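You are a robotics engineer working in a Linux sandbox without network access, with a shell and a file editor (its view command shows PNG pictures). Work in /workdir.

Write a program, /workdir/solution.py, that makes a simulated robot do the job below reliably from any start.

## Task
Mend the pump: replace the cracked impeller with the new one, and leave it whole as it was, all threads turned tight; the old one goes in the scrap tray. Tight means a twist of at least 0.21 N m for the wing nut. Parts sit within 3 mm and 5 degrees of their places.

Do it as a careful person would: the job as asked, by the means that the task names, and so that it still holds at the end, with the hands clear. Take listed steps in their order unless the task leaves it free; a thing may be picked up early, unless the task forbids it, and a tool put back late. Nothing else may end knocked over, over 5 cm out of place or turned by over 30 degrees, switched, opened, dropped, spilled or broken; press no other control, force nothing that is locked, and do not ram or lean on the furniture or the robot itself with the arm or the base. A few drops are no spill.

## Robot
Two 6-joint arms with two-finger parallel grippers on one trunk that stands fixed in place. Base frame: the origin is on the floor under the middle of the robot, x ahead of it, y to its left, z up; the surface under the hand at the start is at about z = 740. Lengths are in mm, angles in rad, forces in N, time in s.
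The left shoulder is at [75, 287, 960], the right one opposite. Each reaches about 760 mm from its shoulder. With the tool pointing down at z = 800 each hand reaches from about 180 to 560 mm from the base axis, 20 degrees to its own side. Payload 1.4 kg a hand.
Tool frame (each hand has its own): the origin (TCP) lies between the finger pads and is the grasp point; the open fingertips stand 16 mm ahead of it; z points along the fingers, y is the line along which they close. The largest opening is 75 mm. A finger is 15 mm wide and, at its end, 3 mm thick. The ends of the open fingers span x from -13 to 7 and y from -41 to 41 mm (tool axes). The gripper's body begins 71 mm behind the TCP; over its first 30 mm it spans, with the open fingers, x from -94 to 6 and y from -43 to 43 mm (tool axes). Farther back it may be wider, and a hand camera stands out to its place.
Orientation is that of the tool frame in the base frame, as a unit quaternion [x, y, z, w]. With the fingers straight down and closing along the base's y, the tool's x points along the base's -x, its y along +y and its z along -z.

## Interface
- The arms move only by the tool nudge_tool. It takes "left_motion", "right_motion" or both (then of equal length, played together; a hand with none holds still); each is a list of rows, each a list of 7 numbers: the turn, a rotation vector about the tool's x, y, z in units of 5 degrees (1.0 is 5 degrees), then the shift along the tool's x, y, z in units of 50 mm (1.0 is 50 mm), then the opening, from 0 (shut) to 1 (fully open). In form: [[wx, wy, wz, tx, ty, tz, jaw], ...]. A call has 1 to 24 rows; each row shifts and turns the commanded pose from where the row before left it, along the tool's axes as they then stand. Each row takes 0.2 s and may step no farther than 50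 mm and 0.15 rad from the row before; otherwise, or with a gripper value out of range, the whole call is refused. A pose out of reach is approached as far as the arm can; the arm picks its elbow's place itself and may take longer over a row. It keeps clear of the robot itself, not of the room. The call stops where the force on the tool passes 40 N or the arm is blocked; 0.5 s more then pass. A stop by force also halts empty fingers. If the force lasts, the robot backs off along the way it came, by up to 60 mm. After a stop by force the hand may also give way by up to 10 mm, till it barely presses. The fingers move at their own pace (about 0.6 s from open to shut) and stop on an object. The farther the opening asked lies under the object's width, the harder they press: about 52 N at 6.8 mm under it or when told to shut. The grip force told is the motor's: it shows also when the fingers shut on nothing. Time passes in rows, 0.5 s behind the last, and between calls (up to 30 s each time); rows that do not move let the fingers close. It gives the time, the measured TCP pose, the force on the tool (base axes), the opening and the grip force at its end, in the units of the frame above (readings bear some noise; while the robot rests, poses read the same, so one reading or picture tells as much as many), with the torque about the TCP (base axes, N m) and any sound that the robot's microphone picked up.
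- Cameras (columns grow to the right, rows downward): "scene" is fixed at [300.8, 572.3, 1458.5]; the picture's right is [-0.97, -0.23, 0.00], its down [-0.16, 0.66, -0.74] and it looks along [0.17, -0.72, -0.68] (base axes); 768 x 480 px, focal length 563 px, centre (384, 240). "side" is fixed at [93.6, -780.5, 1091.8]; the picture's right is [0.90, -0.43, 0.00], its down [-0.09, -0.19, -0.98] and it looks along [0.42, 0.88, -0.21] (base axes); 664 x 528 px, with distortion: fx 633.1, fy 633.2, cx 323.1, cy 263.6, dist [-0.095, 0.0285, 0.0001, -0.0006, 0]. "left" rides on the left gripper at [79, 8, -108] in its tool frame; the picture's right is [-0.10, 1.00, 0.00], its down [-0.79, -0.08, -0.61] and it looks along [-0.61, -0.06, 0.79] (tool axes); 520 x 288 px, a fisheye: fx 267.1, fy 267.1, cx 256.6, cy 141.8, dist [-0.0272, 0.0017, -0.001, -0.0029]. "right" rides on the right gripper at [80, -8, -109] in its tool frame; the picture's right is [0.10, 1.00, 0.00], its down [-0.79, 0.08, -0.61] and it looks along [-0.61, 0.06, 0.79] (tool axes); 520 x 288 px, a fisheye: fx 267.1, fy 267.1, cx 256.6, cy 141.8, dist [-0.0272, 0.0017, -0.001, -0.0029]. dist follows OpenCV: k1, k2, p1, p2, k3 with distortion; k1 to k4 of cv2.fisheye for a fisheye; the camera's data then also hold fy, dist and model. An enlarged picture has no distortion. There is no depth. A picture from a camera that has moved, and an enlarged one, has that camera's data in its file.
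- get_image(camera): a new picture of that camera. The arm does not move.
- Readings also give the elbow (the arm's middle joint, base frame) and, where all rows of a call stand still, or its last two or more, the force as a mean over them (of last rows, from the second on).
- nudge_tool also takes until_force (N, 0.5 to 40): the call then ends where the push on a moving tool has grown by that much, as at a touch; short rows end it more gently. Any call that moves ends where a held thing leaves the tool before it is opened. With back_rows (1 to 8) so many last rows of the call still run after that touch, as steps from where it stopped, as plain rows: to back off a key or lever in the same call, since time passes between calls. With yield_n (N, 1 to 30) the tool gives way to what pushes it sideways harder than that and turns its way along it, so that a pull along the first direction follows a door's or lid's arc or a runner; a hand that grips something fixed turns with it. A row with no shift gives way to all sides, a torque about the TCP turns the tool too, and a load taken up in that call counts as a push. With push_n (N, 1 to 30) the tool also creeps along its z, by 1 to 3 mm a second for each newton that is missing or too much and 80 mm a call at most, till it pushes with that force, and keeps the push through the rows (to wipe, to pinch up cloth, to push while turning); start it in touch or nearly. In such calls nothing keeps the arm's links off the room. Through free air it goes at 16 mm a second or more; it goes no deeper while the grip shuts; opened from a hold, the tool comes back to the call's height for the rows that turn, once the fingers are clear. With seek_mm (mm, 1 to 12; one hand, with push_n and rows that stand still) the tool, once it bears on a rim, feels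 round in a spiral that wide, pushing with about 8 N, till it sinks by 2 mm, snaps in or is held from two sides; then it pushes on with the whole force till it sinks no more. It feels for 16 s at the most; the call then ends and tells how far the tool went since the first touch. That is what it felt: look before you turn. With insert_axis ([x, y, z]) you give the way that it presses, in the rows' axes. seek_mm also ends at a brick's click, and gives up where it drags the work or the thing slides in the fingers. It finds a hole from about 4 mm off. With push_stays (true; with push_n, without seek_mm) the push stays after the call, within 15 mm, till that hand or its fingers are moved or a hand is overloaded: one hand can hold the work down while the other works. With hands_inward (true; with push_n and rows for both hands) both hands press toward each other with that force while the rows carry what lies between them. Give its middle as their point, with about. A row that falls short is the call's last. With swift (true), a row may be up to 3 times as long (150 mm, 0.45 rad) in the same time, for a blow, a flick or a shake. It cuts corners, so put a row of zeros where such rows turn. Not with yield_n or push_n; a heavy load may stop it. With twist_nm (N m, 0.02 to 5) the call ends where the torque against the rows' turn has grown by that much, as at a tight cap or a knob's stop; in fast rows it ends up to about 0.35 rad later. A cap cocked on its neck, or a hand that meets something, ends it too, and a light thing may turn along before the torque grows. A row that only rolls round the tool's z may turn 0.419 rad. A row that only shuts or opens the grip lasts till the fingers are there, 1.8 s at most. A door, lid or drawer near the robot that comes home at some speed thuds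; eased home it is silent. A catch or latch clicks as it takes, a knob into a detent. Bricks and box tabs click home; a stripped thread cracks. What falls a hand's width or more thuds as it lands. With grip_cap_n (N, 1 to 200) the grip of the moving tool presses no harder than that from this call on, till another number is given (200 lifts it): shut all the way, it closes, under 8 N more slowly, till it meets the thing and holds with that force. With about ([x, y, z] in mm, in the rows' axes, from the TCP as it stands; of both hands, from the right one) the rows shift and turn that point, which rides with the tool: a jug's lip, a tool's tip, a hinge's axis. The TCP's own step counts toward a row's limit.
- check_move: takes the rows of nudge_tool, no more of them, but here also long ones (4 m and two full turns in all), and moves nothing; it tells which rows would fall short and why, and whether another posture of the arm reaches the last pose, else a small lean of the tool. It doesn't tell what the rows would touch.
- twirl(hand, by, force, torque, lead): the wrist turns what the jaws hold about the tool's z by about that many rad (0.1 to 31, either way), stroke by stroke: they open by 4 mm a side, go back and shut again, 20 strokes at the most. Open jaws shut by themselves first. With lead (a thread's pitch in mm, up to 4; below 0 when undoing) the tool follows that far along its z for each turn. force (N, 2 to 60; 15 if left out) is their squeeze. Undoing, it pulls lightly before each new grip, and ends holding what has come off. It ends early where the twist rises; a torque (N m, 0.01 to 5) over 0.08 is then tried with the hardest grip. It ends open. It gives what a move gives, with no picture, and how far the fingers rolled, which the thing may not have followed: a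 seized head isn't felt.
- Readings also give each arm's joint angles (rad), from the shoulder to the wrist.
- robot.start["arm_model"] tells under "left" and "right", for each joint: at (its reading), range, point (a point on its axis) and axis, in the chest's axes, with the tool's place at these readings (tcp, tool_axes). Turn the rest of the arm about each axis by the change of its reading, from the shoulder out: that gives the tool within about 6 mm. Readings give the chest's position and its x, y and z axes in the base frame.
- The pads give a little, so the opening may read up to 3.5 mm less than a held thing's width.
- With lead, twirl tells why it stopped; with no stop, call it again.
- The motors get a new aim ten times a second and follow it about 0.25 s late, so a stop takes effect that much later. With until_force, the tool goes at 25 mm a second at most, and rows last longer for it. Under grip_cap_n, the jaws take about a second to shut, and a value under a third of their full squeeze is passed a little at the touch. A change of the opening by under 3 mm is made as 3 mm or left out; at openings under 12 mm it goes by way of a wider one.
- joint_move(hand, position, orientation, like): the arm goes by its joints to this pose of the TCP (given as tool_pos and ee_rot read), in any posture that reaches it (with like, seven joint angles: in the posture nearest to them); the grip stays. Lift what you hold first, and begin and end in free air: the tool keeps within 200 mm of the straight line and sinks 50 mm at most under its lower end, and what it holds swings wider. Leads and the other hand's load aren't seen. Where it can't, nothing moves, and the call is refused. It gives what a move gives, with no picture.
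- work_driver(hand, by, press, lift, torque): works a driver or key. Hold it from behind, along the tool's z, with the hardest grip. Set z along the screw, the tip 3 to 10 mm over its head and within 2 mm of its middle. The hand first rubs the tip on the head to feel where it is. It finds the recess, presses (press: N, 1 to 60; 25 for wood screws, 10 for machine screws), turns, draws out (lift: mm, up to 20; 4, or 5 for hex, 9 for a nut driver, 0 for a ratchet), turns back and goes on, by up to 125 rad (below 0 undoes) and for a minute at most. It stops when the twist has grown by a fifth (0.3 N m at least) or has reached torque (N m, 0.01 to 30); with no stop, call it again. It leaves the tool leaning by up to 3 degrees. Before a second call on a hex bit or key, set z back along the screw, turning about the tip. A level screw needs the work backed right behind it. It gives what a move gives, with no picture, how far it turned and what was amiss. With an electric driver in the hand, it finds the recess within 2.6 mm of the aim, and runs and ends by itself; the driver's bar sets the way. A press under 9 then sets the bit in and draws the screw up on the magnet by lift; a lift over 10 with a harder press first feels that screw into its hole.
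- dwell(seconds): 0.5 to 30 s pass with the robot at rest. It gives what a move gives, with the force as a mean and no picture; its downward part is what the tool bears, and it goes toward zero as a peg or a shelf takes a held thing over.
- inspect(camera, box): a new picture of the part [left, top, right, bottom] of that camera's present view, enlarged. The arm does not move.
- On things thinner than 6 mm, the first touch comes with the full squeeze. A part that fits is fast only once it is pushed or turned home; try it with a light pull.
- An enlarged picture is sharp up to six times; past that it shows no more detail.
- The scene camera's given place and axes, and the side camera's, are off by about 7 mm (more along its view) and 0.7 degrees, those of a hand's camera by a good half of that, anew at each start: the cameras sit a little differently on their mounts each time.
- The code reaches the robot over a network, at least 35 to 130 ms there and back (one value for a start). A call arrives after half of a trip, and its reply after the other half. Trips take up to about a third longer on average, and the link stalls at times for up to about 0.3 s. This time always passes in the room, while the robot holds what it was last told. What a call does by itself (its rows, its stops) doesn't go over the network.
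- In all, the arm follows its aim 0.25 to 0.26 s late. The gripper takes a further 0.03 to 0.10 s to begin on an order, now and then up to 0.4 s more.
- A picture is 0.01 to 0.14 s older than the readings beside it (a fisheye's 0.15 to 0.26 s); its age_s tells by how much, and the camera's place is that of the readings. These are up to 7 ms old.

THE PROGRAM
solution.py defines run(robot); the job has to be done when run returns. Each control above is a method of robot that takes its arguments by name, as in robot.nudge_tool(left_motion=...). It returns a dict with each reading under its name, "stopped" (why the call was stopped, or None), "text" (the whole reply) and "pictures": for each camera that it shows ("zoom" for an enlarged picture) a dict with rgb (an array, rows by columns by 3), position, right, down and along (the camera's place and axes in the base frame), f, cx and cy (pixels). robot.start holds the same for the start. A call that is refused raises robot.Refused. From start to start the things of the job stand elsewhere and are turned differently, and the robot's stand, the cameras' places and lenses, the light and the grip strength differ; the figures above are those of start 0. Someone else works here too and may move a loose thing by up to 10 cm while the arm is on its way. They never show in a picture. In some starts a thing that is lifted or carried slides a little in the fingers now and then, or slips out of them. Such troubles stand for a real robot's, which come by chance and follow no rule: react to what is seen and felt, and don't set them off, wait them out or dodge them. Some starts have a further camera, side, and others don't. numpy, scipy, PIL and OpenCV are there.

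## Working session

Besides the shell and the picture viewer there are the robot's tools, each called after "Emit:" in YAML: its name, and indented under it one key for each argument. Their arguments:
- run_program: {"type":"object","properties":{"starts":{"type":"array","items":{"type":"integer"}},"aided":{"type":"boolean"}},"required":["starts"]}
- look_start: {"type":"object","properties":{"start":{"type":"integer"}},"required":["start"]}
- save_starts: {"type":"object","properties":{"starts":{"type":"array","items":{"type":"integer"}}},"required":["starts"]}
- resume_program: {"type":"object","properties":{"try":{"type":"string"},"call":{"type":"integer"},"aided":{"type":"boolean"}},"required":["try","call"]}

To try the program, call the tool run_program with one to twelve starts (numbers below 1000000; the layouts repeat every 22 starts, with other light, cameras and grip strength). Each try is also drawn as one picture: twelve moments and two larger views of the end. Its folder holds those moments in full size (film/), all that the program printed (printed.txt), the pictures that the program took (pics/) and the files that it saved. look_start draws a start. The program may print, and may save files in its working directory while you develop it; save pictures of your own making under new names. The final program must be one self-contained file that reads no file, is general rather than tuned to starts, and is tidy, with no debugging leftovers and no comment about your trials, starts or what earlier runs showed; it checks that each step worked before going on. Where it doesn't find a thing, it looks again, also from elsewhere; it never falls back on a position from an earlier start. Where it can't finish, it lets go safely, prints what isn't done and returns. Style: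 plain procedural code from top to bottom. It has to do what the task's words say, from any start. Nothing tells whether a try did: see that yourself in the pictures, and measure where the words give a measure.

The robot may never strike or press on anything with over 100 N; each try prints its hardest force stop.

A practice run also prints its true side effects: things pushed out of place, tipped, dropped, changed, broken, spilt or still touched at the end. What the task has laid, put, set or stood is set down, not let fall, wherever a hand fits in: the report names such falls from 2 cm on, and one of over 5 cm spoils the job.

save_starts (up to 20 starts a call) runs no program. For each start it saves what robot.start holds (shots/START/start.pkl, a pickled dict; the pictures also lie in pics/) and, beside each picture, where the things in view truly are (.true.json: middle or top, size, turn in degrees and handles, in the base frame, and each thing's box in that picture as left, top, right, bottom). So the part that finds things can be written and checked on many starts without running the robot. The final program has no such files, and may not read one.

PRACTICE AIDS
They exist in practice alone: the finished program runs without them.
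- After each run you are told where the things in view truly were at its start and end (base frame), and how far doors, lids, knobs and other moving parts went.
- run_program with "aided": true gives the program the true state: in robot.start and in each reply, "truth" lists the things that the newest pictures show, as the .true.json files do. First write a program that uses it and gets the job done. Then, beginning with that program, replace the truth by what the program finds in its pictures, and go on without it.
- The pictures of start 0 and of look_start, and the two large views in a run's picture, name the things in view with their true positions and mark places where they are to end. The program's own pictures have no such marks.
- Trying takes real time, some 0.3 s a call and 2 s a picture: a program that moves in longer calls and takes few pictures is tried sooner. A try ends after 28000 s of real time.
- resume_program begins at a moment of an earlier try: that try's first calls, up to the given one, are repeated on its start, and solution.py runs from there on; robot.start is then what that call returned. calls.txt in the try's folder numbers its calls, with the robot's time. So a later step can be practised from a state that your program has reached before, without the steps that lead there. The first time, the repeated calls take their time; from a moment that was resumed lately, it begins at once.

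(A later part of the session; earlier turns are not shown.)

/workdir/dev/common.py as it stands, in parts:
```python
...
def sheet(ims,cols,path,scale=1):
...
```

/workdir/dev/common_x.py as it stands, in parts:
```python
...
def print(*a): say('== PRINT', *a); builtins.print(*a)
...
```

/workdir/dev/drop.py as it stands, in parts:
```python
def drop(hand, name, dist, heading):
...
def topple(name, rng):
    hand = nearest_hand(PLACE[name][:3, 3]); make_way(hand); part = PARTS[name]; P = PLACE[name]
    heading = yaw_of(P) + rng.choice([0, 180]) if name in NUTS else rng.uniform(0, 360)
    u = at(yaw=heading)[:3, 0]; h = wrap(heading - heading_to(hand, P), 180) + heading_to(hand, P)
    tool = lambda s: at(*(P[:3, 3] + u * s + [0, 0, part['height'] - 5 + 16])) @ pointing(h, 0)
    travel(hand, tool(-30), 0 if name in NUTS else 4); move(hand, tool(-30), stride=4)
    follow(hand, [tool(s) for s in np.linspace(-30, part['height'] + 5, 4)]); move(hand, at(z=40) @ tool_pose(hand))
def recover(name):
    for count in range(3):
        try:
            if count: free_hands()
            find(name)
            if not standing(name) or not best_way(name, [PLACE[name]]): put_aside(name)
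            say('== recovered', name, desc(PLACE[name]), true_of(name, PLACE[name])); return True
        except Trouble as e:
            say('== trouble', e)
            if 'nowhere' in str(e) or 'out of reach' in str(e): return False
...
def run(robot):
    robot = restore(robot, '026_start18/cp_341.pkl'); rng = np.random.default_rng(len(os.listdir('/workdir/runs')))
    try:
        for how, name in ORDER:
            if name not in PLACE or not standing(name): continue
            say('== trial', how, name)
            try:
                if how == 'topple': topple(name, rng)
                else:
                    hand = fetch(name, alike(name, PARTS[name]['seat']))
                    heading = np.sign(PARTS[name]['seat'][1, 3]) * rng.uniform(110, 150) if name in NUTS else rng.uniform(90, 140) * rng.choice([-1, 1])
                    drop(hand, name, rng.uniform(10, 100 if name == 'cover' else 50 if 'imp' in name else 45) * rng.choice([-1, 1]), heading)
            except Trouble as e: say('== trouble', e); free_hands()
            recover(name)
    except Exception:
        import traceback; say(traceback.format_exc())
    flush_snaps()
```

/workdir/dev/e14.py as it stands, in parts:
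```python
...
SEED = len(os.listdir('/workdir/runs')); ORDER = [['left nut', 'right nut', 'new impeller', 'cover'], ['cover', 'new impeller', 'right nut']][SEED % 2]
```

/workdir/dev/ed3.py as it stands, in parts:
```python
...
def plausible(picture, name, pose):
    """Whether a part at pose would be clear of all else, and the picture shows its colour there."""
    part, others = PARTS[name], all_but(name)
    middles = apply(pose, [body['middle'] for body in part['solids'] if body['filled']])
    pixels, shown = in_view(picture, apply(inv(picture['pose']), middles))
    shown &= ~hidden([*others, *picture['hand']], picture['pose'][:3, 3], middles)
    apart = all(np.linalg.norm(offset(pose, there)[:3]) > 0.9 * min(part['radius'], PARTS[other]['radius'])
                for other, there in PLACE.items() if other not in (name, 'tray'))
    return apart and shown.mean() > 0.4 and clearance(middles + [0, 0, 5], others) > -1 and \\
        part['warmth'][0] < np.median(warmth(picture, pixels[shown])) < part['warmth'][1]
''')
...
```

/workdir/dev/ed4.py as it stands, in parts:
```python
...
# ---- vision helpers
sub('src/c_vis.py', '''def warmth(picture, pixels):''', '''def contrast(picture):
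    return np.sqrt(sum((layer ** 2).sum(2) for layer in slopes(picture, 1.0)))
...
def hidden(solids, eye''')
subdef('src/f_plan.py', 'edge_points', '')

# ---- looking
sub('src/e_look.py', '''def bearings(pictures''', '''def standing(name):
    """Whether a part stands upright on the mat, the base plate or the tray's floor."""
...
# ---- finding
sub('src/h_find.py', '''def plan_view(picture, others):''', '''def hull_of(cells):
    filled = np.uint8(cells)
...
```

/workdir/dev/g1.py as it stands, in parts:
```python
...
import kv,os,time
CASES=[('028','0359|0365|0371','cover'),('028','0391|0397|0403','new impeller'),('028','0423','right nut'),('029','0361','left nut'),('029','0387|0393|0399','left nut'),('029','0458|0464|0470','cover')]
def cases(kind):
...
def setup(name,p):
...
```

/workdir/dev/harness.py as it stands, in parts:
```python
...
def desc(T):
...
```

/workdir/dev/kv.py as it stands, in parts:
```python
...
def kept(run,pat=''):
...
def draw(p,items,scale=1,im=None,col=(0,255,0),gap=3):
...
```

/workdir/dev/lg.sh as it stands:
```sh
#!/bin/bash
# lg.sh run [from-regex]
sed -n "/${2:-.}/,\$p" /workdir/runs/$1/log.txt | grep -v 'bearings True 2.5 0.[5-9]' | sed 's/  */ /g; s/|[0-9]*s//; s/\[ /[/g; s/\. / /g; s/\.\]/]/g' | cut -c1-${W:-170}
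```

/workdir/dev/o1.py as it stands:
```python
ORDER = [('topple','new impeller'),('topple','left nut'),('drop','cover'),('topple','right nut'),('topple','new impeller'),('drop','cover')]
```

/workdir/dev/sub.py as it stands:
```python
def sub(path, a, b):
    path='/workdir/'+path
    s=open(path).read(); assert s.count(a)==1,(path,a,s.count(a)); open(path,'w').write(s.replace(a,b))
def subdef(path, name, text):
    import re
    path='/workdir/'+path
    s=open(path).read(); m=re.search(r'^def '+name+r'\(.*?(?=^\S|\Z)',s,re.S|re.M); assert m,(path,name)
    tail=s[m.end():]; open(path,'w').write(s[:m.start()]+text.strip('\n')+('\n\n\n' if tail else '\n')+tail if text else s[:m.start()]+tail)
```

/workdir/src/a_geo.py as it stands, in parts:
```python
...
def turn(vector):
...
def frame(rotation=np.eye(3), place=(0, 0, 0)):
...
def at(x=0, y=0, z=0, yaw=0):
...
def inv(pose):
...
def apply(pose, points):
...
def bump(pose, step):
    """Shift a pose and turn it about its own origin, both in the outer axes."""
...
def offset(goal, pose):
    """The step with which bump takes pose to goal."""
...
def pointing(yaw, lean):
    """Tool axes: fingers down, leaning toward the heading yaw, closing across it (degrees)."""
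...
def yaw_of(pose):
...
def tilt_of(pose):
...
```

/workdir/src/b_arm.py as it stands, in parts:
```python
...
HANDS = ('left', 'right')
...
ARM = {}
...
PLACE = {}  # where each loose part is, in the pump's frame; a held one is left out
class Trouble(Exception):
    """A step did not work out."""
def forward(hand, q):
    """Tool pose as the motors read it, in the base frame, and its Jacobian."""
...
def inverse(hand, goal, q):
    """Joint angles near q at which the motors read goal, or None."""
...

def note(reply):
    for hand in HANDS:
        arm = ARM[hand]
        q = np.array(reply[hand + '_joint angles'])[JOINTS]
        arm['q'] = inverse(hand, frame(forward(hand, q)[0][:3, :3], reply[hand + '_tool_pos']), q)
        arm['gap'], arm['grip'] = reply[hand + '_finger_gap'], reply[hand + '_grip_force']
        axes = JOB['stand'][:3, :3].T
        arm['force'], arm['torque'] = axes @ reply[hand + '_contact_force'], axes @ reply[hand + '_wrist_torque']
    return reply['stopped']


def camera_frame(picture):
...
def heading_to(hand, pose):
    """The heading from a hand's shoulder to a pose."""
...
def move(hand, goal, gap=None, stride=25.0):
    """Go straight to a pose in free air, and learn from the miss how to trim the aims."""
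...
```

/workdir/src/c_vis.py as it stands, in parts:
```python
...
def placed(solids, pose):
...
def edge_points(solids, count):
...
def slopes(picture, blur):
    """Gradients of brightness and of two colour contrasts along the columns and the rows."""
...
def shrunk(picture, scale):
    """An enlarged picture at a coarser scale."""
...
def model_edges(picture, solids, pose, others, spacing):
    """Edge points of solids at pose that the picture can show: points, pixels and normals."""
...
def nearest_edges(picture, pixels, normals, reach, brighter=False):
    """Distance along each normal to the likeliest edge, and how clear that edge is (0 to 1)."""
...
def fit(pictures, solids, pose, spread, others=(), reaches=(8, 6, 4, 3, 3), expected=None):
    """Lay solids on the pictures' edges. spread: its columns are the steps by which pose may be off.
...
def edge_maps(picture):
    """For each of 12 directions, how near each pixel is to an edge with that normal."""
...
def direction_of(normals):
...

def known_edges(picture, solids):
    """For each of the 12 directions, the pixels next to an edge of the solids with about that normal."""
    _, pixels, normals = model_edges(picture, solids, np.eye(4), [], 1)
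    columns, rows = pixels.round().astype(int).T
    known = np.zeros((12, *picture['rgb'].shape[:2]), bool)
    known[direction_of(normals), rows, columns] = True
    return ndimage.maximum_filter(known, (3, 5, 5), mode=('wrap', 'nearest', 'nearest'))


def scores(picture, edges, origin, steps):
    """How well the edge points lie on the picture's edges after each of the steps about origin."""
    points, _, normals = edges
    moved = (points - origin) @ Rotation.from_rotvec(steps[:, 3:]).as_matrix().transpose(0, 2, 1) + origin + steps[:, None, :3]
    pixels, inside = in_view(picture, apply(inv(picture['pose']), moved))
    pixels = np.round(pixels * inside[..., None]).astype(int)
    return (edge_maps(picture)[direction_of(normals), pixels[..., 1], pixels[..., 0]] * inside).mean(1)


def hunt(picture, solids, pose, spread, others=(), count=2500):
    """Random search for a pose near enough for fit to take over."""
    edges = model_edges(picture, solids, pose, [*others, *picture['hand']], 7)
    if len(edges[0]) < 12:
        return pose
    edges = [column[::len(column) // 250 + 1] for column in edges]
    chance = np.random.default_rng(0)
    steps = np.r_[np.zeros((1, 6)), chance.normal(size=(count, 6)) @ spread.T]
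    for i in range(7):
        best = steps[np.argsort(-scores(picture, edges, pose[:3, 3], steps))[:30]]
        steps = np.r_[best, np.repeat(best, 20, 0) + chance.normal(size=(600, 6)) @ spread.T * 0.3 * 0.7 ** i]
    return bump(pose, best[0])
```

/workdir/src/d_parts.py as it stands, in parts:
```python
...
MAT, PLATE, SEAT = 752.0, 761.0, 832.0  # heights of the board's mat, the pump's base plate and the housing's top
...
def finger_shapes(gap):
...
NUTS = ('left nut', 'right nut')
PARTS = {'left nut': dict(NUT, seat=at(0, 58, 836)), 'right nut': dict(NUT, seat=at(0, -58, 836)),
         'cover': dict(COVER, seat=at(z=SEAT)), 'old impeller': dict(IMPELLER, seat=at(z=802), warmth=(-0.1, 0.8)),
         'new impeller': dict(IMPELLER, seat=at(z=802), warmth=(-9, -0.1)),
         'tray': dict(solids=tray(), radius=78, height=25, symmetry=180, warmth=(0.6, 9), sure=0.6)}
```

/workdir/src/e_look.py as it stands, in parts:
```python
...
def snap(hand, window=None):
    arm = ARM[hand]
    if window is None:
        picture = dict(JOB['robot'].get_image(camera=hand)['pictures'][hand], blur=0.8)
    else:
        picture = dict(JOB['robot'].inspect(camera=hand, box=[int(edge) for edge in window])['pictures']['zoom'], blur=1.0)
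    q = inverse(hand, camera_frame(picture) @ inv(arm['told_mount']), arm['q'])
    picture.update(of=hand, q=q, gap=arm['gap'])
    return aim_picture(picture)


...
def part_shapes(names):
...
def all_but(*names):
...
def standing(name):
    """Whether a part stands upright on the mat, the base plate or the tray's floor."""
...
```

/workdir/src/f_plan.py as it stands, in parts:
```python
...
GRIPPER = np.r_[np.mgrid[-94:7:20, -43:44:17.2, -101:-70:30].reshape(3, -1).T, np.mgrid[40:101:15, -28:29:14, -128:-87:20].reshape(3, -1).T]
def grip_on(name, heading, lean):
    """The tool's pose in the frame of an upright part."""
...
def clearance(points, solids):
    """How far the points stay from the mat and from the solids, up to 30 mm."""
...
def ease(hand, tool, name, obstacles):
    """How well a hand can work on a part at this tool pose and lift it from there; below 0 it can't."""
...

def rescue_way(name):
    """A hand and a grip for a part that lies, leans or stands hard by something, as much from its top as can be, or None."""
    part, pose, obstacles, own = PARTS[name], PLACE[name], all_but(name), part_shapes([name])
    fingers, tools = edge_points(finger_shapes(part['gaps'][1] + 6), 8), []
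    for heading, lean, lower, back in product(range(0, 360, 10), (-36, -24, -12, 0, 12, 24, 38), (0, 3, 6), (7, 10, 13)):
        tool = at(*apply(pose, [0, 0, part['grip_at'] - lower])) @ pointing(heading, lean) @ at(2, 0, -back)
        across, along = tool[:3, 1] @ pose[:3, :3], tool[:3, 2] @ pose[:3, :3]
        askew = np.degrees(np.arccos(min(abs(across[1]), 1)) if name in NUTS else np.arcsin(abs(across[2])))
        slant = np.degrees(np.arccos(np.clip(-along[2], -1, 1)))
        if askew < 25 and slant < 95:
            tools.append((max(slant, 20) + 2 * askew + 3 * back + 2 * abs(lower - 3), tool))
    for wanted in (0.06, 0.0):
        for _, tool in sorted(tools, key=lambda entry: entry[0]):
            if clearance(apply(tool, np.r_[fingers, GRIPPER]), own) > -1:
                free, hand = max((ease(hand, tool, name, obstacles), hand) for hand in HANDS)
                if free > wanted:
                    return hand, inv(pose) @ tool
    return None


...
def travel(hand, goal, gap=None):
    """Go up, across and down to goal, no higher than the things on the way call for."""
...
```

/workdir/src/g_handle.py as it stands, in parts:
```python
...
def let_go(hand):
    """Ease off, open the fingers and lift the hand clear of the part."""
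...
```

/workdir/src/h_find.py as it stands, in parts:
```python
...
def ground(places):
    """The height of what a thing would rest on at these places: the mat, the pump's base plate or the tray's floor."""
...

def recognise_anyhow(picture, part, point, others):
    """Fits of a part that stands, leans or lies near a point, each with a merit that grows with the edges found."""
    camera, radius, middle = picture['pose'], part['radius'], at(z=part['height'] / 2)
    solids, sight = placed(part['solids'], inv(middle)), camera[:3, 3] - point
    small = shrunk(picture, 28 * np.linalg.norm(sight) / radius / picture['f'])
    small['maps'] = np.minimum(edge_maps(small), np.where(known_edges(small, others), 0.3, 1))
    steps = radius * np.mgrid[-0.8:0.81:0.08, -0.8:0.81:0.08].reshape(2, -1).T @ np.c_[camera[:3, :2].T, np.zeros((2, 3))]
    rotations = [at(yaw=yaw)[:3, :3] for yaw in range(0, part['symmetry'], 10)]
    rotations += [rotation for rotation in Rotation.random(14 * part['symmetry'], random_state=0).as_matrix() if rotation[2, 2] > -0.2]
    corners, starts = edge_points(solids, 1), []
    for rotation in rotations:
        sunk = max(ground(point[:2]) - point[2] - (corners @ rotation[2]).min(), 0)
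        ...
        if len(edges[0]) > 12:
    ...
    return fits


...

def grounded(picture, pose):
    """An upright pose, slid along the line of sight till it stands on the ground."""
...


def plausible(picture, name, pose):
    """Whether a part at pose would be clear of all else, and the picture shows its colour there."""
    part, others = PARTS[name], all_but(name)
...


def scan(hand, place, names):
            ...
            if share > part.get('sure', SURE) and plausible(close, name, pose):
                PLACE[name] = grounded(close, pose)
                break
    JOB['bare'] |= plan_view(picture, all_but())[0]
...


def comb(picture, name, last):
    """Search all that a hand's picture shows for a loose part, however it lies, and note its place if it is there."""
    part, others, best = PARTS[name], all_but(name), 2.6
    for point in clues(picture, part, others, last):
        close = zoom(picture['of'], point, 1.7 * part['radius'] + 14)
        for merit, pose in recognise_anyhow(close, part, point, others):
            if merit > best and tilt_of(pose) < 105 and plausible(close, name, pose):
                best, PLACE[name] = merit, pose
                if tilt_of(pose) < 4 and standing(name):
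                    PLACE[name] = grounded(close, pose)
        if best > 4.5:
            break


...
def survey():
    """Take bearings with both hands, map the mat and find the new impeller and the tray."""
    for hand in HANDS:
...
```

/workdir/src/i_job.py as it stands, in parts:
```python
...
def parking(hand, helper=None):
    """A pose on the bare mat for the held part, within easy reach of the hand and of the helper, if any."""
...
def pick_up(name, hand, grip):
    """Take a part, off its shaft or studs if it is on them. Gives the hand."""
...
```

View /tmp/v.png

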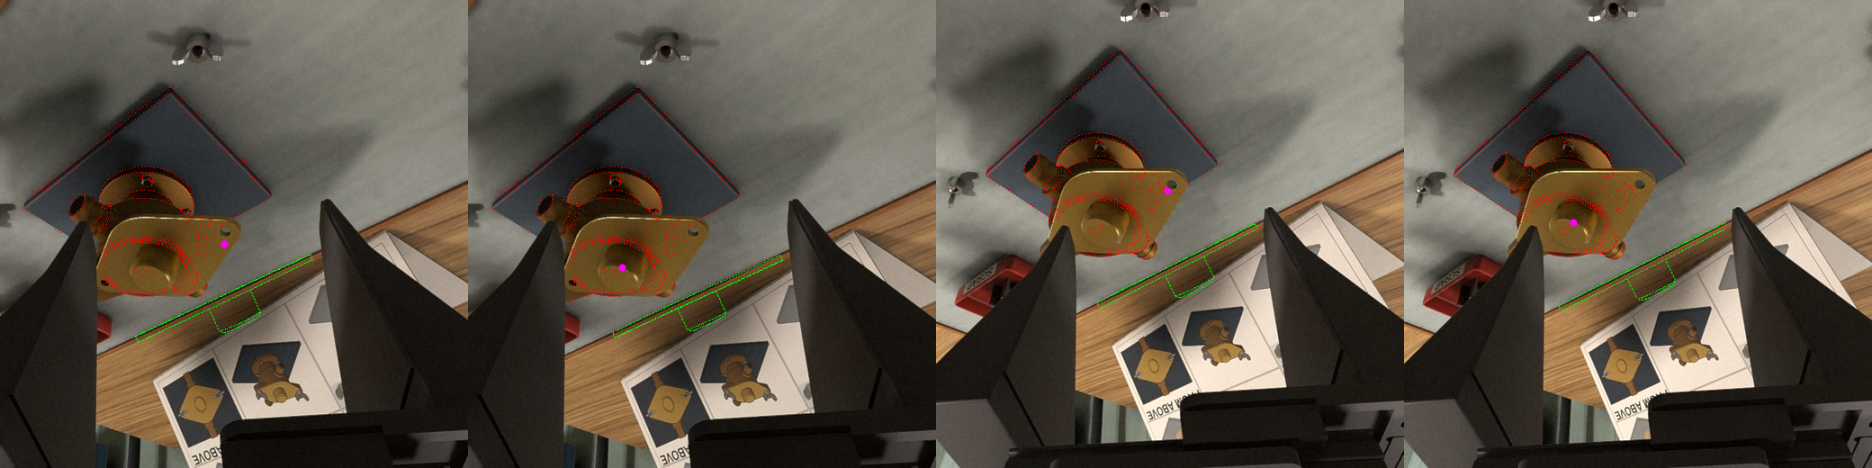

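```bash
cd /workdir/dev; cat > ed5.py <<'EOF'
from sub import *
sub('src/c_vis.py', '''def known_edges(picture, solids):''', '''def balance(normals):
    """Weights by which many edge points of one direction count for little more than a few."""
    return np.bincount(direction_of(normals))[direction_of(normals)] ** -0.5


def known_edges(picture, solids):''')
sub('src/c_vis.py', '"""How well the edge points lie on', '"""How well each edge point lies on')
sub('src/c_vis.py', "    return (edge_maps(picture)[direction_of(normals), pixels[..., 1], pixels[..., 0]] * inside).mean(1)", "    return edge_maps(picture)[direction_of(normals), pixels[..., 1], pixels[..., 0]] * inside")
sub('src/c_vis.py', "-scores(picture, edges, pose[:3, 3], steps))", "-scores(picture, edges, pose[:3, 3], steps).mean(1))")
subdef('src/h_find.py', 'recognise_anyhow', '''
def merit_of(picture, solids, pose, others, spacing):
    """Grows with the edges of solids at pose that a picture bears out, and falls with those that it doesn't."""
    _, pixels, normals = model_edges(picture, solids, pose, [*others, *picture['hand']], spacing)
    if len(pixels) < 12:
        return 0.0
    distances, weights = nearest_edges(picture, pixels, normals, 3)
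    return (weights * (abs(distances) < 1.2) - 0.3) @ balance(normals)


def recognise_anyhow(picture, part, point, others):
    """The merits and poses of fits of a part that stands, leans or lies near a point."""
    camera, radius, middle = picture['pose'], part['radius'], at(z=part['height'] / 2)
    solids, sight = placed(part['solids'], inv(middle)), camera[:3, 3] - point
    scale = 28 * np.linalg.norm(sight) / radius / picture['f']
    small = shrunk(picture, scale)
    small['maps'] = np.minimum(edge_maps(small), np.where(known_edges(small, others), 0.3, 1))
    steps = radius * np.mgrid[-1:1.01:0.08, -1:1.01:0.08].reshape(2, -1).T @ np.c_[camera[:3, :2].T, np.zeros((2, 3))]
    rotations = [at(yaw=yaw)[:3, :3] for yaw in range(0, part['symmetry'], 10)]
    rotations += [rotation for rotation in Rotation.random(14 * part['symmetry'], random_state=0).as_matrix() if rotation[2, 2] > -0.2]
    corners, starts = edge_points(solids, 1), []
    for rotation in rotations:
        sunk = max(ground(point[:2]) - point[2] - (corners @ rotation[2]).min(), 0)
        pose = frame(rotation, point + sight * sunk / sight[2])
        edges = model_edges(small, solids, pose, picture['hand'], 4)
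        if len(edges[0]) > 12:
            marks = (scores(small, edges, point, steps) - 0.3) @ balance(edges[2])
            starts.append((marks.max(), bump(pose, steps[marks.argmax()])))
    spread, fits = np.kron(np.eye(2), camera[:3, :3]) * [0.06 * radius, 0.06 * radius, 10, 0.12, 0.12, 0.12], []
    for _, pose in sorted(starts, key=lambda start: -start[0])[:60]:
        pose = fit([small], solids, hunt(small, solids, pose, spread, others, 300), spread, others, (3, 3, 2))[0]
        pose = fit([picture], solids, pose, spread, others)[0]
        fits.append((merit_of(picture, solids, pose, others, 2 / scale), pose @ inv(middle)))
    return fits
''')
sub('src/h_find.py', "1.7 * part['radius'] + 14)", "1.9 * part['radius'] + 14)")
sub('src/h_find.py', '''    """Whether a part at pose would be clear of all else, and the picture shows its colour there."""''', '''    """Whether a part at pose would rest on something and be clear of all else, and the picture shows its colour there."""''')
sub('src/h_find.py', '''    return apart and shown.mean() > 0.4 and clearance(middles + [0, 0, 5], others) > -1 and \\
''', '''    rests = abs(clearance(apply(pose, edge_points(part['solids'], 3)), others)) < 11
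    return apart and rests and shown.mean() > 0.4 and clearance(middles + [0, 0, 5], others) > -1 and \\
''')
subdef('src/f_plan.py', 'rescue_way', '''
def rescue_way(name):
    """A hand and a grip for a part that lies, leans or stands hard by something, as much from its top as can be, or None."""
    part, obstacles, own = PARTS[name], all_but(name), part_shapes([name])
    points, grips = np.r_[GRIPPER, edge_points(finger_shapes(part['gaps'][1] + 6), 8)], []
    for heading, askew, slant, lower, back in product(part['headings'], (0, -12, 12, -24, 24), range(-104, 105, 8), (0, 3, 6), (7, 10, 13)):
        grip = at(z=part['grip_at'] - lower) @ pointing(heading + askew, slant) @ at(2, 0, -back)
        if PLACE[name][2, :3] @ grip[:3, 2] < -0.64:
            grips.append((max(abs(slant), 20) + abs(askew) * (name in NUTS) + 3 * back + 2 * abs(lower - 3), grip))
    grips = [grip for _, grip in sorted(grips, key=lambda entry: entry[0])]
    for wanted, grip, hand in product((0.06, 0.0), grips, HANDS):
        tool = PLACE[name] @ grip
        if clearance(apply(tool, points), own) > -1 and ease(hand, tool, name, obstacles) > wanted:
            return hand, grip
    return None
''')
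EOF
python3 ed5.py; cat > g2.py <<'EOF'
from g1 import *
rng=np.random.default_rng(int(sys.argv[1])); ims=[]; res=[]
L=[(n,p,None) for n,p in cases('dz')]+[('cover',p,np.array(q)) for p,q in zip(kept('031','0388_z|0396_z|0404_z'),([-4,79,855.],[-9,79,853.],[-9,81,854.]))]+[('new impeller',kept('031','0352_z')[0],np.array([95,277,764.]))]+[('left nut',kept('031','0361_z')[0],np.array([-80,120,761.]))]
L+=[('left nut',p,np.array(q)) for p,q in zip(kept('031','0363_z|0365_z'),([72,302,761.],[67,275,761.]))]
for name,p,point in L[int(sys.argv[1])%2::2]:
    c,tilt,yaw=setup(name,p); part=PARTS[name]; t=time.time()
    if point is None: point=c+rng.normal(size=3)*0.25*part['radius']
    out=recognise_anyhow(p,part,point,all_but(name))
    mid=lambda T: apply(T,[0,0,part['height']/2])
    ok=[np.linalg.norm(mid(T)-c)<12 and abs(tilt_of(T)-tilt)<12 for m,T in out]
    order=np.argsort([-o[0] for o in out])
    good=[i for i in order if ok[i]][:1]; bad=[i for i in order if not ok[i] and tilt_of(out[i][1])<105][:1]
    print(name,p['file'],'%.0fs'%(time.time()-t),ok.index(True) if any(ok) else '-',*[('OK' if ok[i] else 'bad','%.1f'%out[i][0],(mid(out[i][1])-c).round(),round(tilt_of(out[i][1])),bool(plausible(p,name,out[i][1]))) for i in good+bad])
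EOF
(python3 g2.py 0 > /tmp/a.txt & python3 g2.py 1 > /tmp/b.txt; wait); cat /tmp/a.txt /tmp/b.txt | sed 's/array//g; s/  */ /g'
```

```text
cover 0359_dz 7s 3 ('OK', '15.8', ([-1., -0., 1.]), 64, True) ('bad', '1.2', ([-3., 1., 1.]), 29, True)
cover 0371_dz 6s 3 ('OK', '15.0', ([-1., -0., 0.]), 64, True) ('bad', '1.9', ([-3., -5., 12.]), 65, True)
new impeller 0397_dz 8s 0 ('OK', '11.1', ([-1., 0., 1.]), 56, False) ('bad', '2.4', ([ 8., 13., -11.]), 45, False)
right nut 0423_dz 8s 0 ('OK', '18.1', ([ 0., -1., -0.]), 1, True) ('bad', '5.2', ([-1., -2., 1.]), 74, True)
left nut 0387_dz 8s 22 ('OK', '-0.7', ([-1., 1., -4.]), 95, True) ('bad', '0.8', ([-12., -11., 14.]), 96, True)
left nut 0399_dz 8s 15 ('OK', '12.6', ([-4., -3., 4.]), 90, True) ('bad', '-0.8', ([-8., -2., -6.]), 59, True)
cover 0464_dz 7s 3 ('OK', '-1.5', ([-1., 7., 4.]), 70, True) ('bad', '0.6', ([-5., 8., 11.]), 90, True)
cover 0388_z 7s - ('bad', '4.8', ([32., 37., 36.]), 39, False)
cover 0404_z 7s - ('bad', '5.2', ([50., 54., 39.]), 42, False)
left nut 0361_z 8s 0 ('OK', '13.2', ([-1., 1., -0.]), 1, True) ('bad', '-2.1', ([-3., 1., -6.]), 74, True)
left nut 0365_z 8s - ('bad', '2.4', ([148., 159., 18.]), 53, False)
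cover 0365_dz 7s 11 ('OK', '20.1', ([-1., -1., 0.]), 65, True) ('bad', '6.9', ([6., 1., 9.]), 102, True)
new impeller 0391_dz 9s 0 ('OK', '20.9', ([0., 1., 0.]), 57, False) ('bad', '1.5', ([ 8., -17., -8.]), 41, False)
new impeller 0403_dz 8s 0 ('OK', '20.1', ([0., 1., 1.]), 57, False) ('bad', '0.9', ([ 3., -9., 1.]), 41, False)
left nut 0361_dz 8s 0 ('OK', '14.4', ([-1., 1., 2.]), 1, True) ('bad', '2.3', ([-0., 1., 2.]), 15, True)
left nut 0393_dz 8s 1 ('OK', '14.2', ([-3., 3., 4.]), 90, True) ('bad', '-0.6', ([-8., 8., 12.]), 94, True)
cover 0458_dz 7s 3 ('OK', '11.1', ([-2., -1., 2.]), 71, True) ('bad', '9.1', ([6., 7., 3.]), 105, True)
cover 0470_dz 6s 3 ('OK', '19.5', ([-1., -0., 1.]), 71, True) ('bad', '5.3', ([ 5., 1., 17.]), 103, True)
cover 0396_z 7s - ('bad', '4.4', ([46., 34., 40.]), 42, False)
new impeller 0352_z 9s 3 ('OK', '16.2', ([1., 1., 1.]), 90, True) ('bad', '12.6', ([-13., -3., 1.]), 91, True)
left nut 0363_z 8s - ('bad', '2.3', ([136., 163., 15.]), 83, False)
```

```bash
cd /workdir/dev; cat > g4.py <<'EOF'
from g1 import *
ims=[]
for p in kept('031','0388_z|0396_z'):
    PLACE.clear(); PLACE.update(p['place']); PLACE.pop('cover',None); part=PARTS['cover']; others=all_but('cover')
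    solids=placed(part['solids'],at(z=-11.5)); c=np.array([-15,27,854.]); sp=np.diag([3,3,3,.1,.1,.1])
    fits=[fit([p],solids,hunt(p,solids,frame(turn(np.radians(17)*at(yaw=a)[:3,0]),c),sp,others),sp,others) for a in range(0,360,45)]
    T,sh,_=max(fits,key=lambda f:f[1]); print(desc(T),sh)
    scale=28*np.linalg.norm(p['pose'][:3,3]-c)/68/p['f']; small=shrunk(p,scale); print('merit',merit_of(p,solids,T,others,2/scale),scale)
    e=model_edges(small,solids,T,p['hand'],4); print('raw',(scores(small,e,c,np.zeros((1,6)))-.3)@balance(e[2]))
    small['maps']=np.minimum(edge_maps(small), np.where(known_edges(small, others), 0.3, 1))
    print('capped',(scores(small,e,c,np.zeros((1,6)))-.3)@balance(e[2]))
    R=Rotation.random(14*180,random_state=0).as_matrix(); d=[min(np.degrees(np.linalg.norm(offset(T@at(yaw=y),frame(r))[3:])) for y in (0,180)) for r in R]
    steps = 68 * np.mgrid[-1:1.01:0.08, -1:1.01:0.08].reshape(2, -1).T @ np.c_[p['pose'][:3, :2].T, np.zeros((2, 3))]
    M=[]
    for r in R:
        e=model_edges(small,solids,frame(r,c),p['hand'],4); M.append(((scores(small,e,c,steps)-.3)@balance(e[2])).max() if r[2,2]>-.2 and len(e[0])>12 else -9)
    M=np.array(M); print([(round(d[i]),round(M[i],1),int((M>M[i]).sum())) for i in np.argsort(d)[:5]],np.sort(M)[::-1][[0,10,60]])
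    ims+=[draw(p,[(solids,T)],gap=1.5),cv2.resize(np.uint8(small['maps'].max(0)*255),(520,520),interpolation=0)]
sheet(ims,4,'/tmp/v.png',0.9)
EOF
python3 g4.py
```

```text
[-14.6  26.9 854.1] yaw -2.3 tilt 13.2 0.604844906616835
merit 7.688946865266793 0.2572260124750458
raw [1.01]
capped [-0.55]
[(10, np.float64(-0.1), 527), (14, np.float64(-0.4), 660), (15, np.float64(-1.5), 1190), (15, np.float64(-0.4), 637), (17, np.float64(-1.4), 1129)] [2.96 2.4  1.7 ]
[-14.3  25.9 853.5] yaw -0.6 tilt 14.6 0.702154553177791
merit 11.735339985902726 0.27238821479541964
raw [1.93]
capped [-0.11]
[(9, np.float64(-0.2), 434), (12, np.float64(0.7), 175), (14, np.float64(-0.3), 448), (15, np.float64(-1.7), 1167), (18, np.float64(-1.7), 1212)] [3.6  2.51 1.54]
```

View /tmp/v.png

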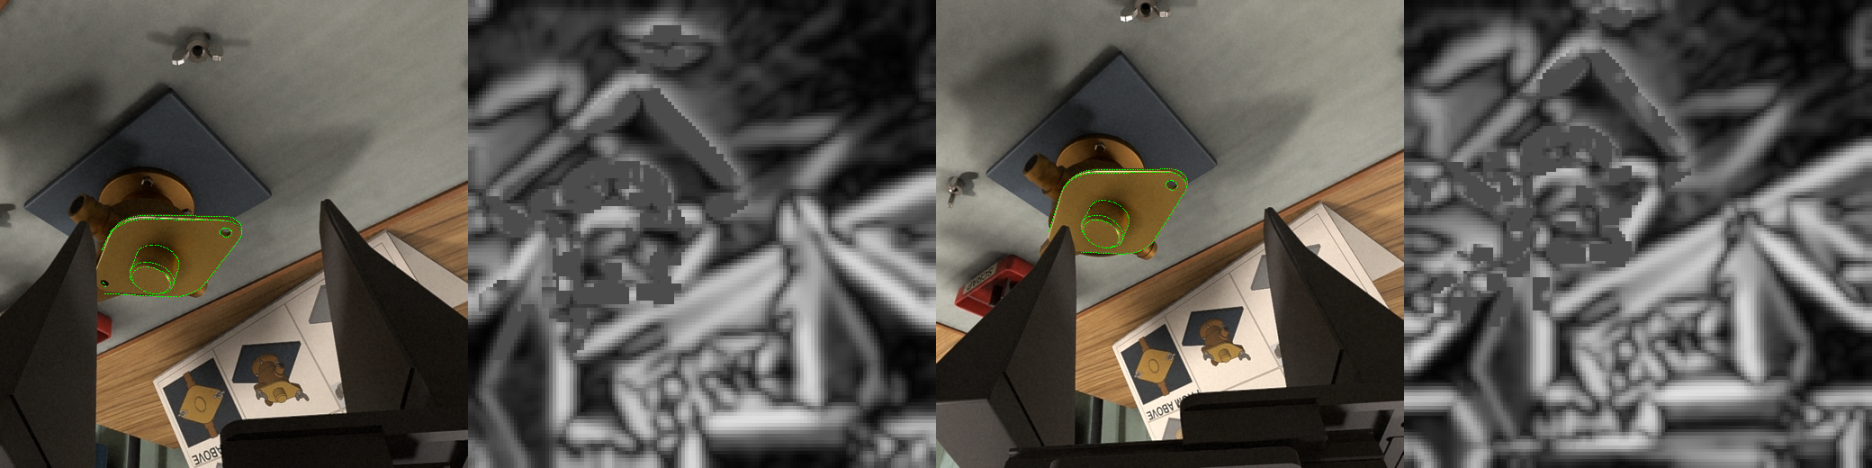

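```bash
cd /workdir/dev; cat > ed6.py <<'EOF'
from sub import *
subdef('src/c_vis.py', 'shrunk', '')
sub('src/c_vis.py', '''def scores(picture, edges''', '''def sketch(picture, others, scale):
    """An enlarged picture at a coarser scale. Its edge maps leave out what the others account for, and rate clutter low."""
    small = dict(rgb=cv2.resize(picture['rgb'], None, fx=scale, fy=scale, interpolation=cv2.INTER_AREA), blur=0.8,
                 pose=picture['pose'], hand=picture['hand'], **{key: picture[key] * scale for key in ('f', 'cx', 'cy')})
    dx, dy = slopes(picture, 1.5)
    layer = (dx ** 2 + dy ** 2).argmax(2)[..., None]
    dx, dy = (np.take_along_axis(slope, layer, 2)[..., 0] for slope in (dx, dy))
    rows, columns = np.nonzero(cv2.Canny(np.int16(1000 * dx), np.int16(1000 * dy), C1, C2, L2gradient=True))
    direction = direction_of(np.c_[dx[rows, columns], dy[rows, columns]])
    strange = ~known_edges(picture, others)[direction, rows, columns]
    size = len(small['rgb'])
    rows, columns = (np.minimum((pixels + 0.5) * scale, size - 1).astype(int) for pixels in (rows, columns))
    blank = np.ones((12, size, size), np.uint8)
    for aside in (-1, 0, 1):
        blank[(direction[strange] + aside) % 12, rows[strange], columns[strange]] = 0
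    maps = np.exp(-0.5 * (np.array([cv2.distanceTransform(plane, cv2.DIST_L2, 3) for plane in blank]).clip(0, 20) / SG) ** 2)
    return dict(small, maps=maps - LM * ndimage.gaussian_filter(maps, (0, 7, 7)))


def scores(picture, edges''')
sub('src/h_find.py', '''    small = shrunk(picture, scale)
    small['maps'] = np.minimum(edge_maps(small), np.where(known_edges(small, others), 0.3, 1))
''', '''    small = sketch(picture, others, scale)
''')
sub('src/h_find.py', "(scores(small, edges, point, steps) - 0.3) @", "(scores(small, edges, point, steps) - BS) @")
sub('src/h_find.py', "scale = 28 * np", "scale = SZ * np")
sub('src/h_find.py', "others, 2 / scale)", "others, 2 / 28 * SZ / scale)")
sub('src/h_find.py', '''    rests = abs(clearance(apply(pose, edge_points(part['solids'], 3)), others)) < 11
    return apart and rests and shown.mean() > 0.4 and clearance(middles + [0, 0, 5], others) > -1 and \\
        part[''', '''    points = apply(pose, edge_points(part['solids'], 3))
    rests = clearance(points, others) < 11 and points[:, 2].min() > MAT - 11
    return apart and rests and shown.mean() > 0.4 and part[''')
subdef('src/h_find.py', 'grounded', '''
def grounded(picture, name, pose):
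    """A pose, slid along the line of sight till the part rests on the ground if it is that near it, and upright if it all but is."""
    pose = at(*pose[:3, 3], yaw_of(pose)) if tilt_of(pose) < 4 else pose
    points = apply(pose, edge_points(PARTS[name]['solids'], 1))
    sight = picture['pose'][:3, 3] - pose[:3, 3]
    over = points[:, 2].min() - ground(points[points[:, 2] < points[:, 2].min() + 1, :2].mean(0))
    return at(*(-sight * over / sight[2])) @ pose if abs(over) < 7 else pose
''')
sub('src/h_find.py', "PLACE[name] = grounded(close, pose)\n                break", "PLACE[name] = grounded(close, name, pose)\n                break")
sub('src/h_find.py', '''                best, PLACE[name] = merit, pose
                if tilt_of(pose) < 4 and standing(name):
                    PLACE[name] = grounded(close, pose)
        if best > 4.5:''', '''                best, PLACE[name] = merit, grounded(close, name, pose)
        if best > 13:''')
sub('src/h_find.py', "all_but(name), 2.6", "all_but(name), 6.5")
EOF
python3 ed6.py; cat > g2.py <<'EOF'
from g1 import *
C1,C2,SG,LM,BS,SZ=60,120,1.5,1,.1,28; SEED=0; V=0
exec(sys.argv[1])
rng=np.random.default_rng(SEED); ims=[]; res=[]
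L=[(n,p,None) for n,p in cases('dz')]+[('cover',p,np.array(q)) for p,q in zip(kept('031','0388_z|0396_z|0404_z'),([-4,79,855.],[-9,79,853.],[-9,81,854.]))]+[('new impeller',kept('031','0352_z')[0],np.array([95,277,764.]))]+[('left nut',kept('031','0361_z')[0],np.array([-80,120,761.]))]
for name,p,point in L:
    c,tilt,yaw=setup(name,p); part=PARTS[name]; t=time.time()
    if point is None: point=c+rng.normal(size=3)*0.25*part['radius']
    out=recognise_anyhow(p,part,point,all_but(name))
    mid=lambda T: apply(T,[0,0,part['height']/2])
    ok=[np.linalg.norm(mid(T)-c)<12 and abs(tilt_of(T)-tilt)<12 for m,T in out]
    order=np.argsort([-o[0] for o in out])
    good=[i for i in order if ok[i]][:1]; bad=[i for i in order if not ok[i] and tilt_of(out[i][1])<105 and plausible(p,name,out[i][1])][:1]
    if V: print(name,p['file'],'%.0fs'%(time.time()-t),ok.index(True) if any(ok) else '-',*[('OK' if ok[i] else 'bad','%.1f'%out[i][0],(mid(grounded(p,name,out[i][1]))-c).round(),round(tilt_of(out[i][1])),bool(plausible(p,name,out[i][1]))) for i in good+bad])
    res.append(f"{name[0]}{ok.index(True) if any(ok) else '-'}/{'%.0f'%out[good[0]][0] if good else '-'}/{'%.0f'%out[bad[0]][0] if bad else '-'}")
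print(sys.argv[1],*res)
EOF
(python3 g2.py "V=1" > /tmp/a.txt & python3 g2.py "SG=2;C1=100;C2=200" > /tmp/b.txt; wait); cat /tmp/a.txt /tmp/b.txt | sed 's/array//g; s/  */ /g'
```

```text
Traceback (most recent call last):
  File "/workdir/dev/g2.py", line 9, in <module>
    out=recognise_anyhow(p,part,point,all_but(name))
  File "<string>", line 90, in recognise_anyhow
NameError: name 'SZ' is not defined
Traceback (most recent call last):
  File "/workdir/dev/g2.py", line 9, in <module>
    out=recognise_anyhow(p,part,point,all_but(name))
  File "<string>", line 90, in recognise_anyhow
NameError: name 'SZ' is not defined
```

```bash
cd /workdir/dev; sed -i 's/^exec(sys.argv\[1\])/exec(sys.argv[1]); kv.__dict__.update({k:globals()[k] for k in "C1 C2 SG LM BS SZ".split()})/' g2.py; (python3 g2.py "V=1" > /tmp/a.txt & python3 g2.py "SG=2;C1=100;C2=200" > /tmp/b.txt; wait); cat /tmp/a.txt /tmp/b.txt | sed 's/array//g; s/  */ /g'
```

```text
cover 0359_dz 7s 0 ('OK', '15.7', ([-1., -0., 0.]), 64, True) ('bad', '1.3', ([-3., 1., 1.]), 29, True)
cover 0365_dz 8s 0 ('OK', '20.1', ([-1., -1., 0.]), 64, True) ('bad', '8.1', ([-1., -2., -3.]), 50, True)
cover 0371_dz 8s 0 ('OK', '16.0', ([-1., -0., 0.]), 64, True) ('bad', '-2.5', ([27., 19., 2.]), 101, True)
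new impeller 0391_dz 10s 0 ('OK', '20.3', ([0., 1., 0.]), 57, True) ('bad', '1.2', ([ 11., -18., -9.]), 41, True)
new impeller 0397_dz 9s 0 ('OK', '10.6', ([-0., 0., 1.]), 57, True) ('bad', '2.7', ([-13., -8., -2.]), 103, True)
new impeller 0403_dz 9s 0 ('OK', '20.0', ([0., 1., 1.]), 57, True) ('bad', '1.8', ([ 10., -18., -8.]), 41, True)
right nut 0423_dz 9s 0 ('OK', '19.3', ([-0., -1., 0.]), 1, True) ('bad', '3.0', ([-1., -1., 0.]), 74, True)
left nut 0361_dz 9s 0 ('OK', '14.9', ([-0., 0., 0.]), 1, True) ('bad', '4.5', ([-2., 1., 4.]), 61, True)
left nut 0387_dz 8s 4 ('OK', '15.4', ([-2., -0., 1.]), 90, True) ('bad', '5.1', ([ -7., -17., 9.]), 91, True)
left nut 0393_dz 9s 0 ('OK', '14.7', ([-1., 1., 1.]), 90, True) ('bad', '-1.6', ([-5., 2., 5.]), 59, True)
left nut 0399_dz 9s 0 ('OK', '15.3', ([-2., -0., 0.]), 91, True) ('bad', '6.0', ([ -6., -18., 9.]), 91, True)
cover 0458_dz 8s 0 ('OK', '19.2', ([-1., 0., -1.]), 71, True) ('bad', '1.2', ([-6., -3., 4.]), 39, True)
cover 0464_dz 8s 7 ('OK', '10.4', ([ 1., -2., -2.]), 71, True) ('bad', '-0.5', ([-3., 3., 5.]), 93, True)
cover 0470_dz 7s 0 ('OK', '19.6', ([-0., 0., -2.]), 71, True) ('bad', '5.1', ([-0., 1., -3.]), 58, True)
cover 0388_z 8s 0 ('OK', '9.5', ([ 2., -1., -1.]), 15, True) ('bad', '4.6', ([-2., -0., 4.]), 45, True)
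cover 0396_z 8s 0 ('OK', '10.8', ([-1., 1., 2.]), 15, True) ('bad', '3.7', ([-12., 12., 14.]), 17, True)
cover 0404_z 7s 0 ('OK', '11.9', ([-1., 2., 3.]), 15, True) ('bad', '6.9', ([-6., 7., 11.]), 15, True)
new impeller 0352_z 9s 0 ('OK', '16.3', ([2., 1., 0.]), 90, True) ('bad', '13.0', ([-13., -3., 0.]), 91, True)
left nut 0361_z 8s 0 ('OK', '12.7', ([-1., 1., 0.]), 0, True) ('bad', '2.7', ([-7., 5., 10.]), 5, True)
V=1 c0/16/1 c0/20/8 c0/16/-2 n0/20/1 n0/11/3 n0/20/2 r0/19/3 l0/15/4 l4/15/5 l0/15/-2 l0/15/6 c0/19/1 c7/10/-1 c0/20/5 c0/10/5 c0/11/4 c0/12/7 n0/16/13 l0/13/3
SG=2;C1=100;C2=200 c0/16/1 c0/21/5 c0/16/1 n0/21/1 n0/11/2 n0/20/2 r0/19/3 l0/14/3 l2/15/0 l0/14/-2 l0/15/2 c0/19/1 c1/11/-1 c0/20/5 c0/9/7 c0/10/7 c0/12/8 n0/16/13 l0/14/1
```

```bash
cd /workdir/dev; cat > ed7.py <<'EOF'
from sub import *
sub('src/c_vis.py', "C1, C2, L2", "70, 140, L2")
sub('src/c_vis.py', ".clip(0, 20) / SG) ** 2)", ".clip(0, 20) / 2) ** 2)")
sub('src/c_vis.py', "maps - LM * ndimage", "maps - ndimage")
sub('src/h_find.py', "steps) - BS) @", "steps) - 0.1) @")
sub('src/h_find.py', "scale = SZ * np", "scale = 28 * np")
sub('src/h_find.py', "others, 2 / 28 * SZ / scale)", "others, 2 / scale)")
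sub('src/h_find.py', "-start[0])[:60]", "-start[0])[:30]")
sub('dev/drop.py', "def recover(name):", '''def lay(name, rng):
    P = PLACE[name]; obstacles = all_but(name)
    ways = [(ease(h, P @ grip_on(name, hd, 38), name, obstacles), h, hd) for h in HANDS for hd in PARTS[name]['headings']]
    _, hand, hd = max(ways); pick_up(name, hand, grip_on(name, hd, 38)); pose = parking(hand); place = pose[:2, 3]
    for _ in range(200):
        tool = at(*(place + rng.normal(size=2) * 10), 800) @ pointing(heading_to(hand, pose) + rng.uniform(-130, 130), -34)
        tool = at(z=MAT + 6 - apply(tool @ ARM[hand]['grasp'], edge_points(PARTS[name]['solids'], 1))[:, 2].min()) @ tool
        if ease(hand, tool, name, obstacles) > 0: break
    else: raise Trouble('no lay')
    travel(hand, at(z=25) @ tool); move(hand, tool, stride=8); let_go(hand)
def recover(name):''')
sub('dev/drop.py', "if how == 'topple': topple(name, rng)", "if how == 'topple': topple(name, rng)\n                elif how == 'lay': lay(name, rng)")
EOF
python3 ed7.py; cd ..; echo "ORDER = [('topple','new impeller'),('lay','left nut'),('drop','cover'),('lay','right nut'),('lay','new impeller'),('drop','cover'),('drop','new impeller')]" > dev/o1.py; ./build.sh dev/common_x.py dev/drop.py dev/o1.py
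```

```text
(no output)
```

Emit:
resume_program:
  try: "026_start18"
  call: 341
  aided: true

```text
start 18: the program ran to its end; ended at 465 s after 6 calls; force stops 0; side effects: seapump impeller is still touched; picture: runs/032_start18/film.png
truly, at the start (base frame, mm): new impeller middle [511.0, 269.0, 774.0], turned 45.0 degrees; pump cover middle [455.0, 0.0, 843.0], turned -90.0 degrees; wing nut middle [455.0, 58.0, 846.0], turned -90.0 degrees; wing nut middle [455.0, -58.0, 846.0], turned -90.0 degrees; scrap tray top [525.0, -230.0, 756.0], turned -90.0 degrees; pump body middle [455.0, 0.0, 801.0], turned -90.0 degrees; pump work board middle [455.0, 0.0, 750.0], turned -90.0 degrees; scrap tray middle [525.0, -230.0, 764.0], turned -90.0 degrees
truly, at the end (base frame, mm): new impeller middle [552.0, 245.0, 780.0], turned 58.0 degrees; pump cover middle [364.0, -224.0, 763.0], turned -111.0 degrees; wing nut middle [381.0, 117.0, 762.0], turned 56.0 degrees; wing nut middle [381.0, -122.0, 762.0], turned 114.0 degrees; cracked impeller middle [525.0, -229.0, 778.0], turned -90.0 degrees; scrap tray top [525.0, -230.0, 756.0], turned -90.0 degrees; pump body middle [455.0, 0.0, 801.0], turned -90.0 degrees; pump work board middle [455.0, 0.0, 750.0], turned -90.0 degrees; pump leaflet middle [791.0, -45.0, 873.0], turned -77.0 degrees; scrap tray middle [525.0, -230.0, 764.0], turned -90.0 degrees; lamp work board middle [450.0, 0.0, 516.0], turned -90.0 degrees
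```

```bash
cd /workdir; cat > dev/lr.sh <<'EOF'
#!/bin/bash
W=${W:-190} /workdir/dev/lg.sh $1 "$2" | grep -E '==|!!|spot|pinch|examine|Traceback|Error|stopped|nudge' | sed -E "s/array//g; s/\[[^]]*\] \('true', \(\(/T(/; s/, \[[0-9., ]*\]\)\)//; s/ F \[.*gap/ gap/"
EOF
chmod +x dev/lr.sh; dev/lr.sh 032_start18
```

```text
#341 == trial topple new impeller
#347 Traceback (most recent call last):
 if how == 'topple': topple(name, rng)
TypeError: unsupported operand type(s) for -: 'NoneType' and 'float'
```

```bash
cd /workdir; tail -28 runs/032_start18/log.txt | cut -c1-200
```

```text
#341|0s == trial topple new impeller
#343|3s travel right [-208.4 -354.   989.7] yaw -2.5 tilt 0.5 err [ 0.5  1.  -0.3] 31.9
#345|6s travel left [ 30.5 286.2 809.3] yaw -27.0 tilt 0.5 err [1.1 1.1 2.7] 3.8
#347|10s Traceback (most recent call last):
  File "solution.py", line 1784, in run
    if how == 'topple': topple(name, rng)
                        ~~~~~~^^^^^^^^^^^
  File "solution.py", line 1755, in topple
    follow(hand, [tool(s) for s in np.linspace(-30, part['height'] + 5, 4)]); move(hand, at(z=40) @ tool_pose(hand))
                                                                                                    ~~~~~~~~~^^^^^^
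  File "solution.py", line 160, in tool_pose
    return inv(JOB['stand']) @ bump(forward(hand, q)[0], error_at(hand, q))
                                    ~~~~~~~^^^^^^^^^
  File "solution.py", line 97, in forward
    for axis, point, angle in zip(arm['axes'], arm['points'], q - arm['zero']):
                                                              ~~^~~~~~~~~~~~~
TypeError: unsupported operand type(s) for -: 'NoneType' and 'float'
```

```bash
cd /workdir/dev; cat > ed8.py <<'EOF'
from sub import *
sub('src/b_arm.py', '''def note(reply):''', '''def refined(hand, q, pose):
    """Joint angles as they were read, corrected by a pose that was read more finely."""
    better = inverse(hand, pose, q)
    return q if better is None or abs(better - q).max() > 0.1 else better


def note(reply):''')
sub('src/b_arm.py', "inverse(hand, frame(forward(hand, q)[0][:3, :3], reply[hand + '_tool_pos']), q)", "refined(hand, q, frame(forward(hand, q)[0][:3, :3], reply[hand + '_tool_pos']))")
sub('src/e_look.py', "q = inverse(hand, camera_frame(picture) @ inv(arm['told_mount']), arm['q'])", "q = refined(hand, arm['q'], camera_frame(picture) @ inv(arm['told_mount']))")
sub('dev/drop.py', "u = at(yaw=heading)[:3, 0]; h", "heading = rng.uniform(70, 290); u = at(yaw=heading)[:3, 0]; h")
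EOF
python3 ed8.py; cd ..; ./build.sh dev/common_x.py dev/drop.py dev/o1.py; tail -3 runs/032_start18/calls.txt
```

```text
345 461.5 s nudge_tool
346 462.7 s nudge_tool
347 464.5 s nudge_tool
```

Emit:
resume_program:
  try: "026_start18"
  call: 341
  aided: true

```text
start 18: the program ran to its end; ended at 1321 s after 333 calls; force stops 0; side effects: none; picture: runs/033_start18/film.png
truly, at the start (base frame, mm): new impeller middle [511.0, 269.0, 774.0], turned 45.0 degrees; pump cover middle [455.0, 0.0, 843.0], turned -90.0 degrees; wing nut middle [455.0, 58.0, 846.0], turned -90.0 degrees; wing nut middle [455.0, -58.0, 846.0], turned -90.0 degrees; scrap tray top [525.0, -230.0, 756.0], turned -90.0 degrees; pump body middle [455.0, 0.0, 801.0], turned -90.0 degrees; pump work board middle [455.0, 0.0, 750.0], turned -90.0 degrees; scrap tray middle [525.0, -230.0, 764.0], turned -90.0 degrees
truly, at the end (base frame, mm): new impeller middle [351.0, -120.0, 774.0], turned -32.0 degrees; pump cover middle [401.0, 78.0, 773.0], turned 65.0 degrees; wing nut middle [357.0, 122.0, 758.0], turned -17.0 degrees; wing nut middle [324.0, -192.0, 762.0], turned 2.0 degrees; cracked impeller middle [525.0, -229.0, 778.0], turned -90.0 degrees; scrap tray top [525.0, -230.0, 756.0], turned -90.0 degrees; pump body middle [455.0, 0.0, 801.0], turned -90.0 degrees; pump work board middle [455.0, 0.0, 750.0], turned -90.0 degrees; scrap tray middle [525.0, -230.0, 764.0], turned -90.0 degrees; lamp work board middle [450.0, 0.0, 516.0], turned -90.0 degrees; pump leaflet middle [791.0, -45.0, 873.0], turned -77.0 degrees
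```

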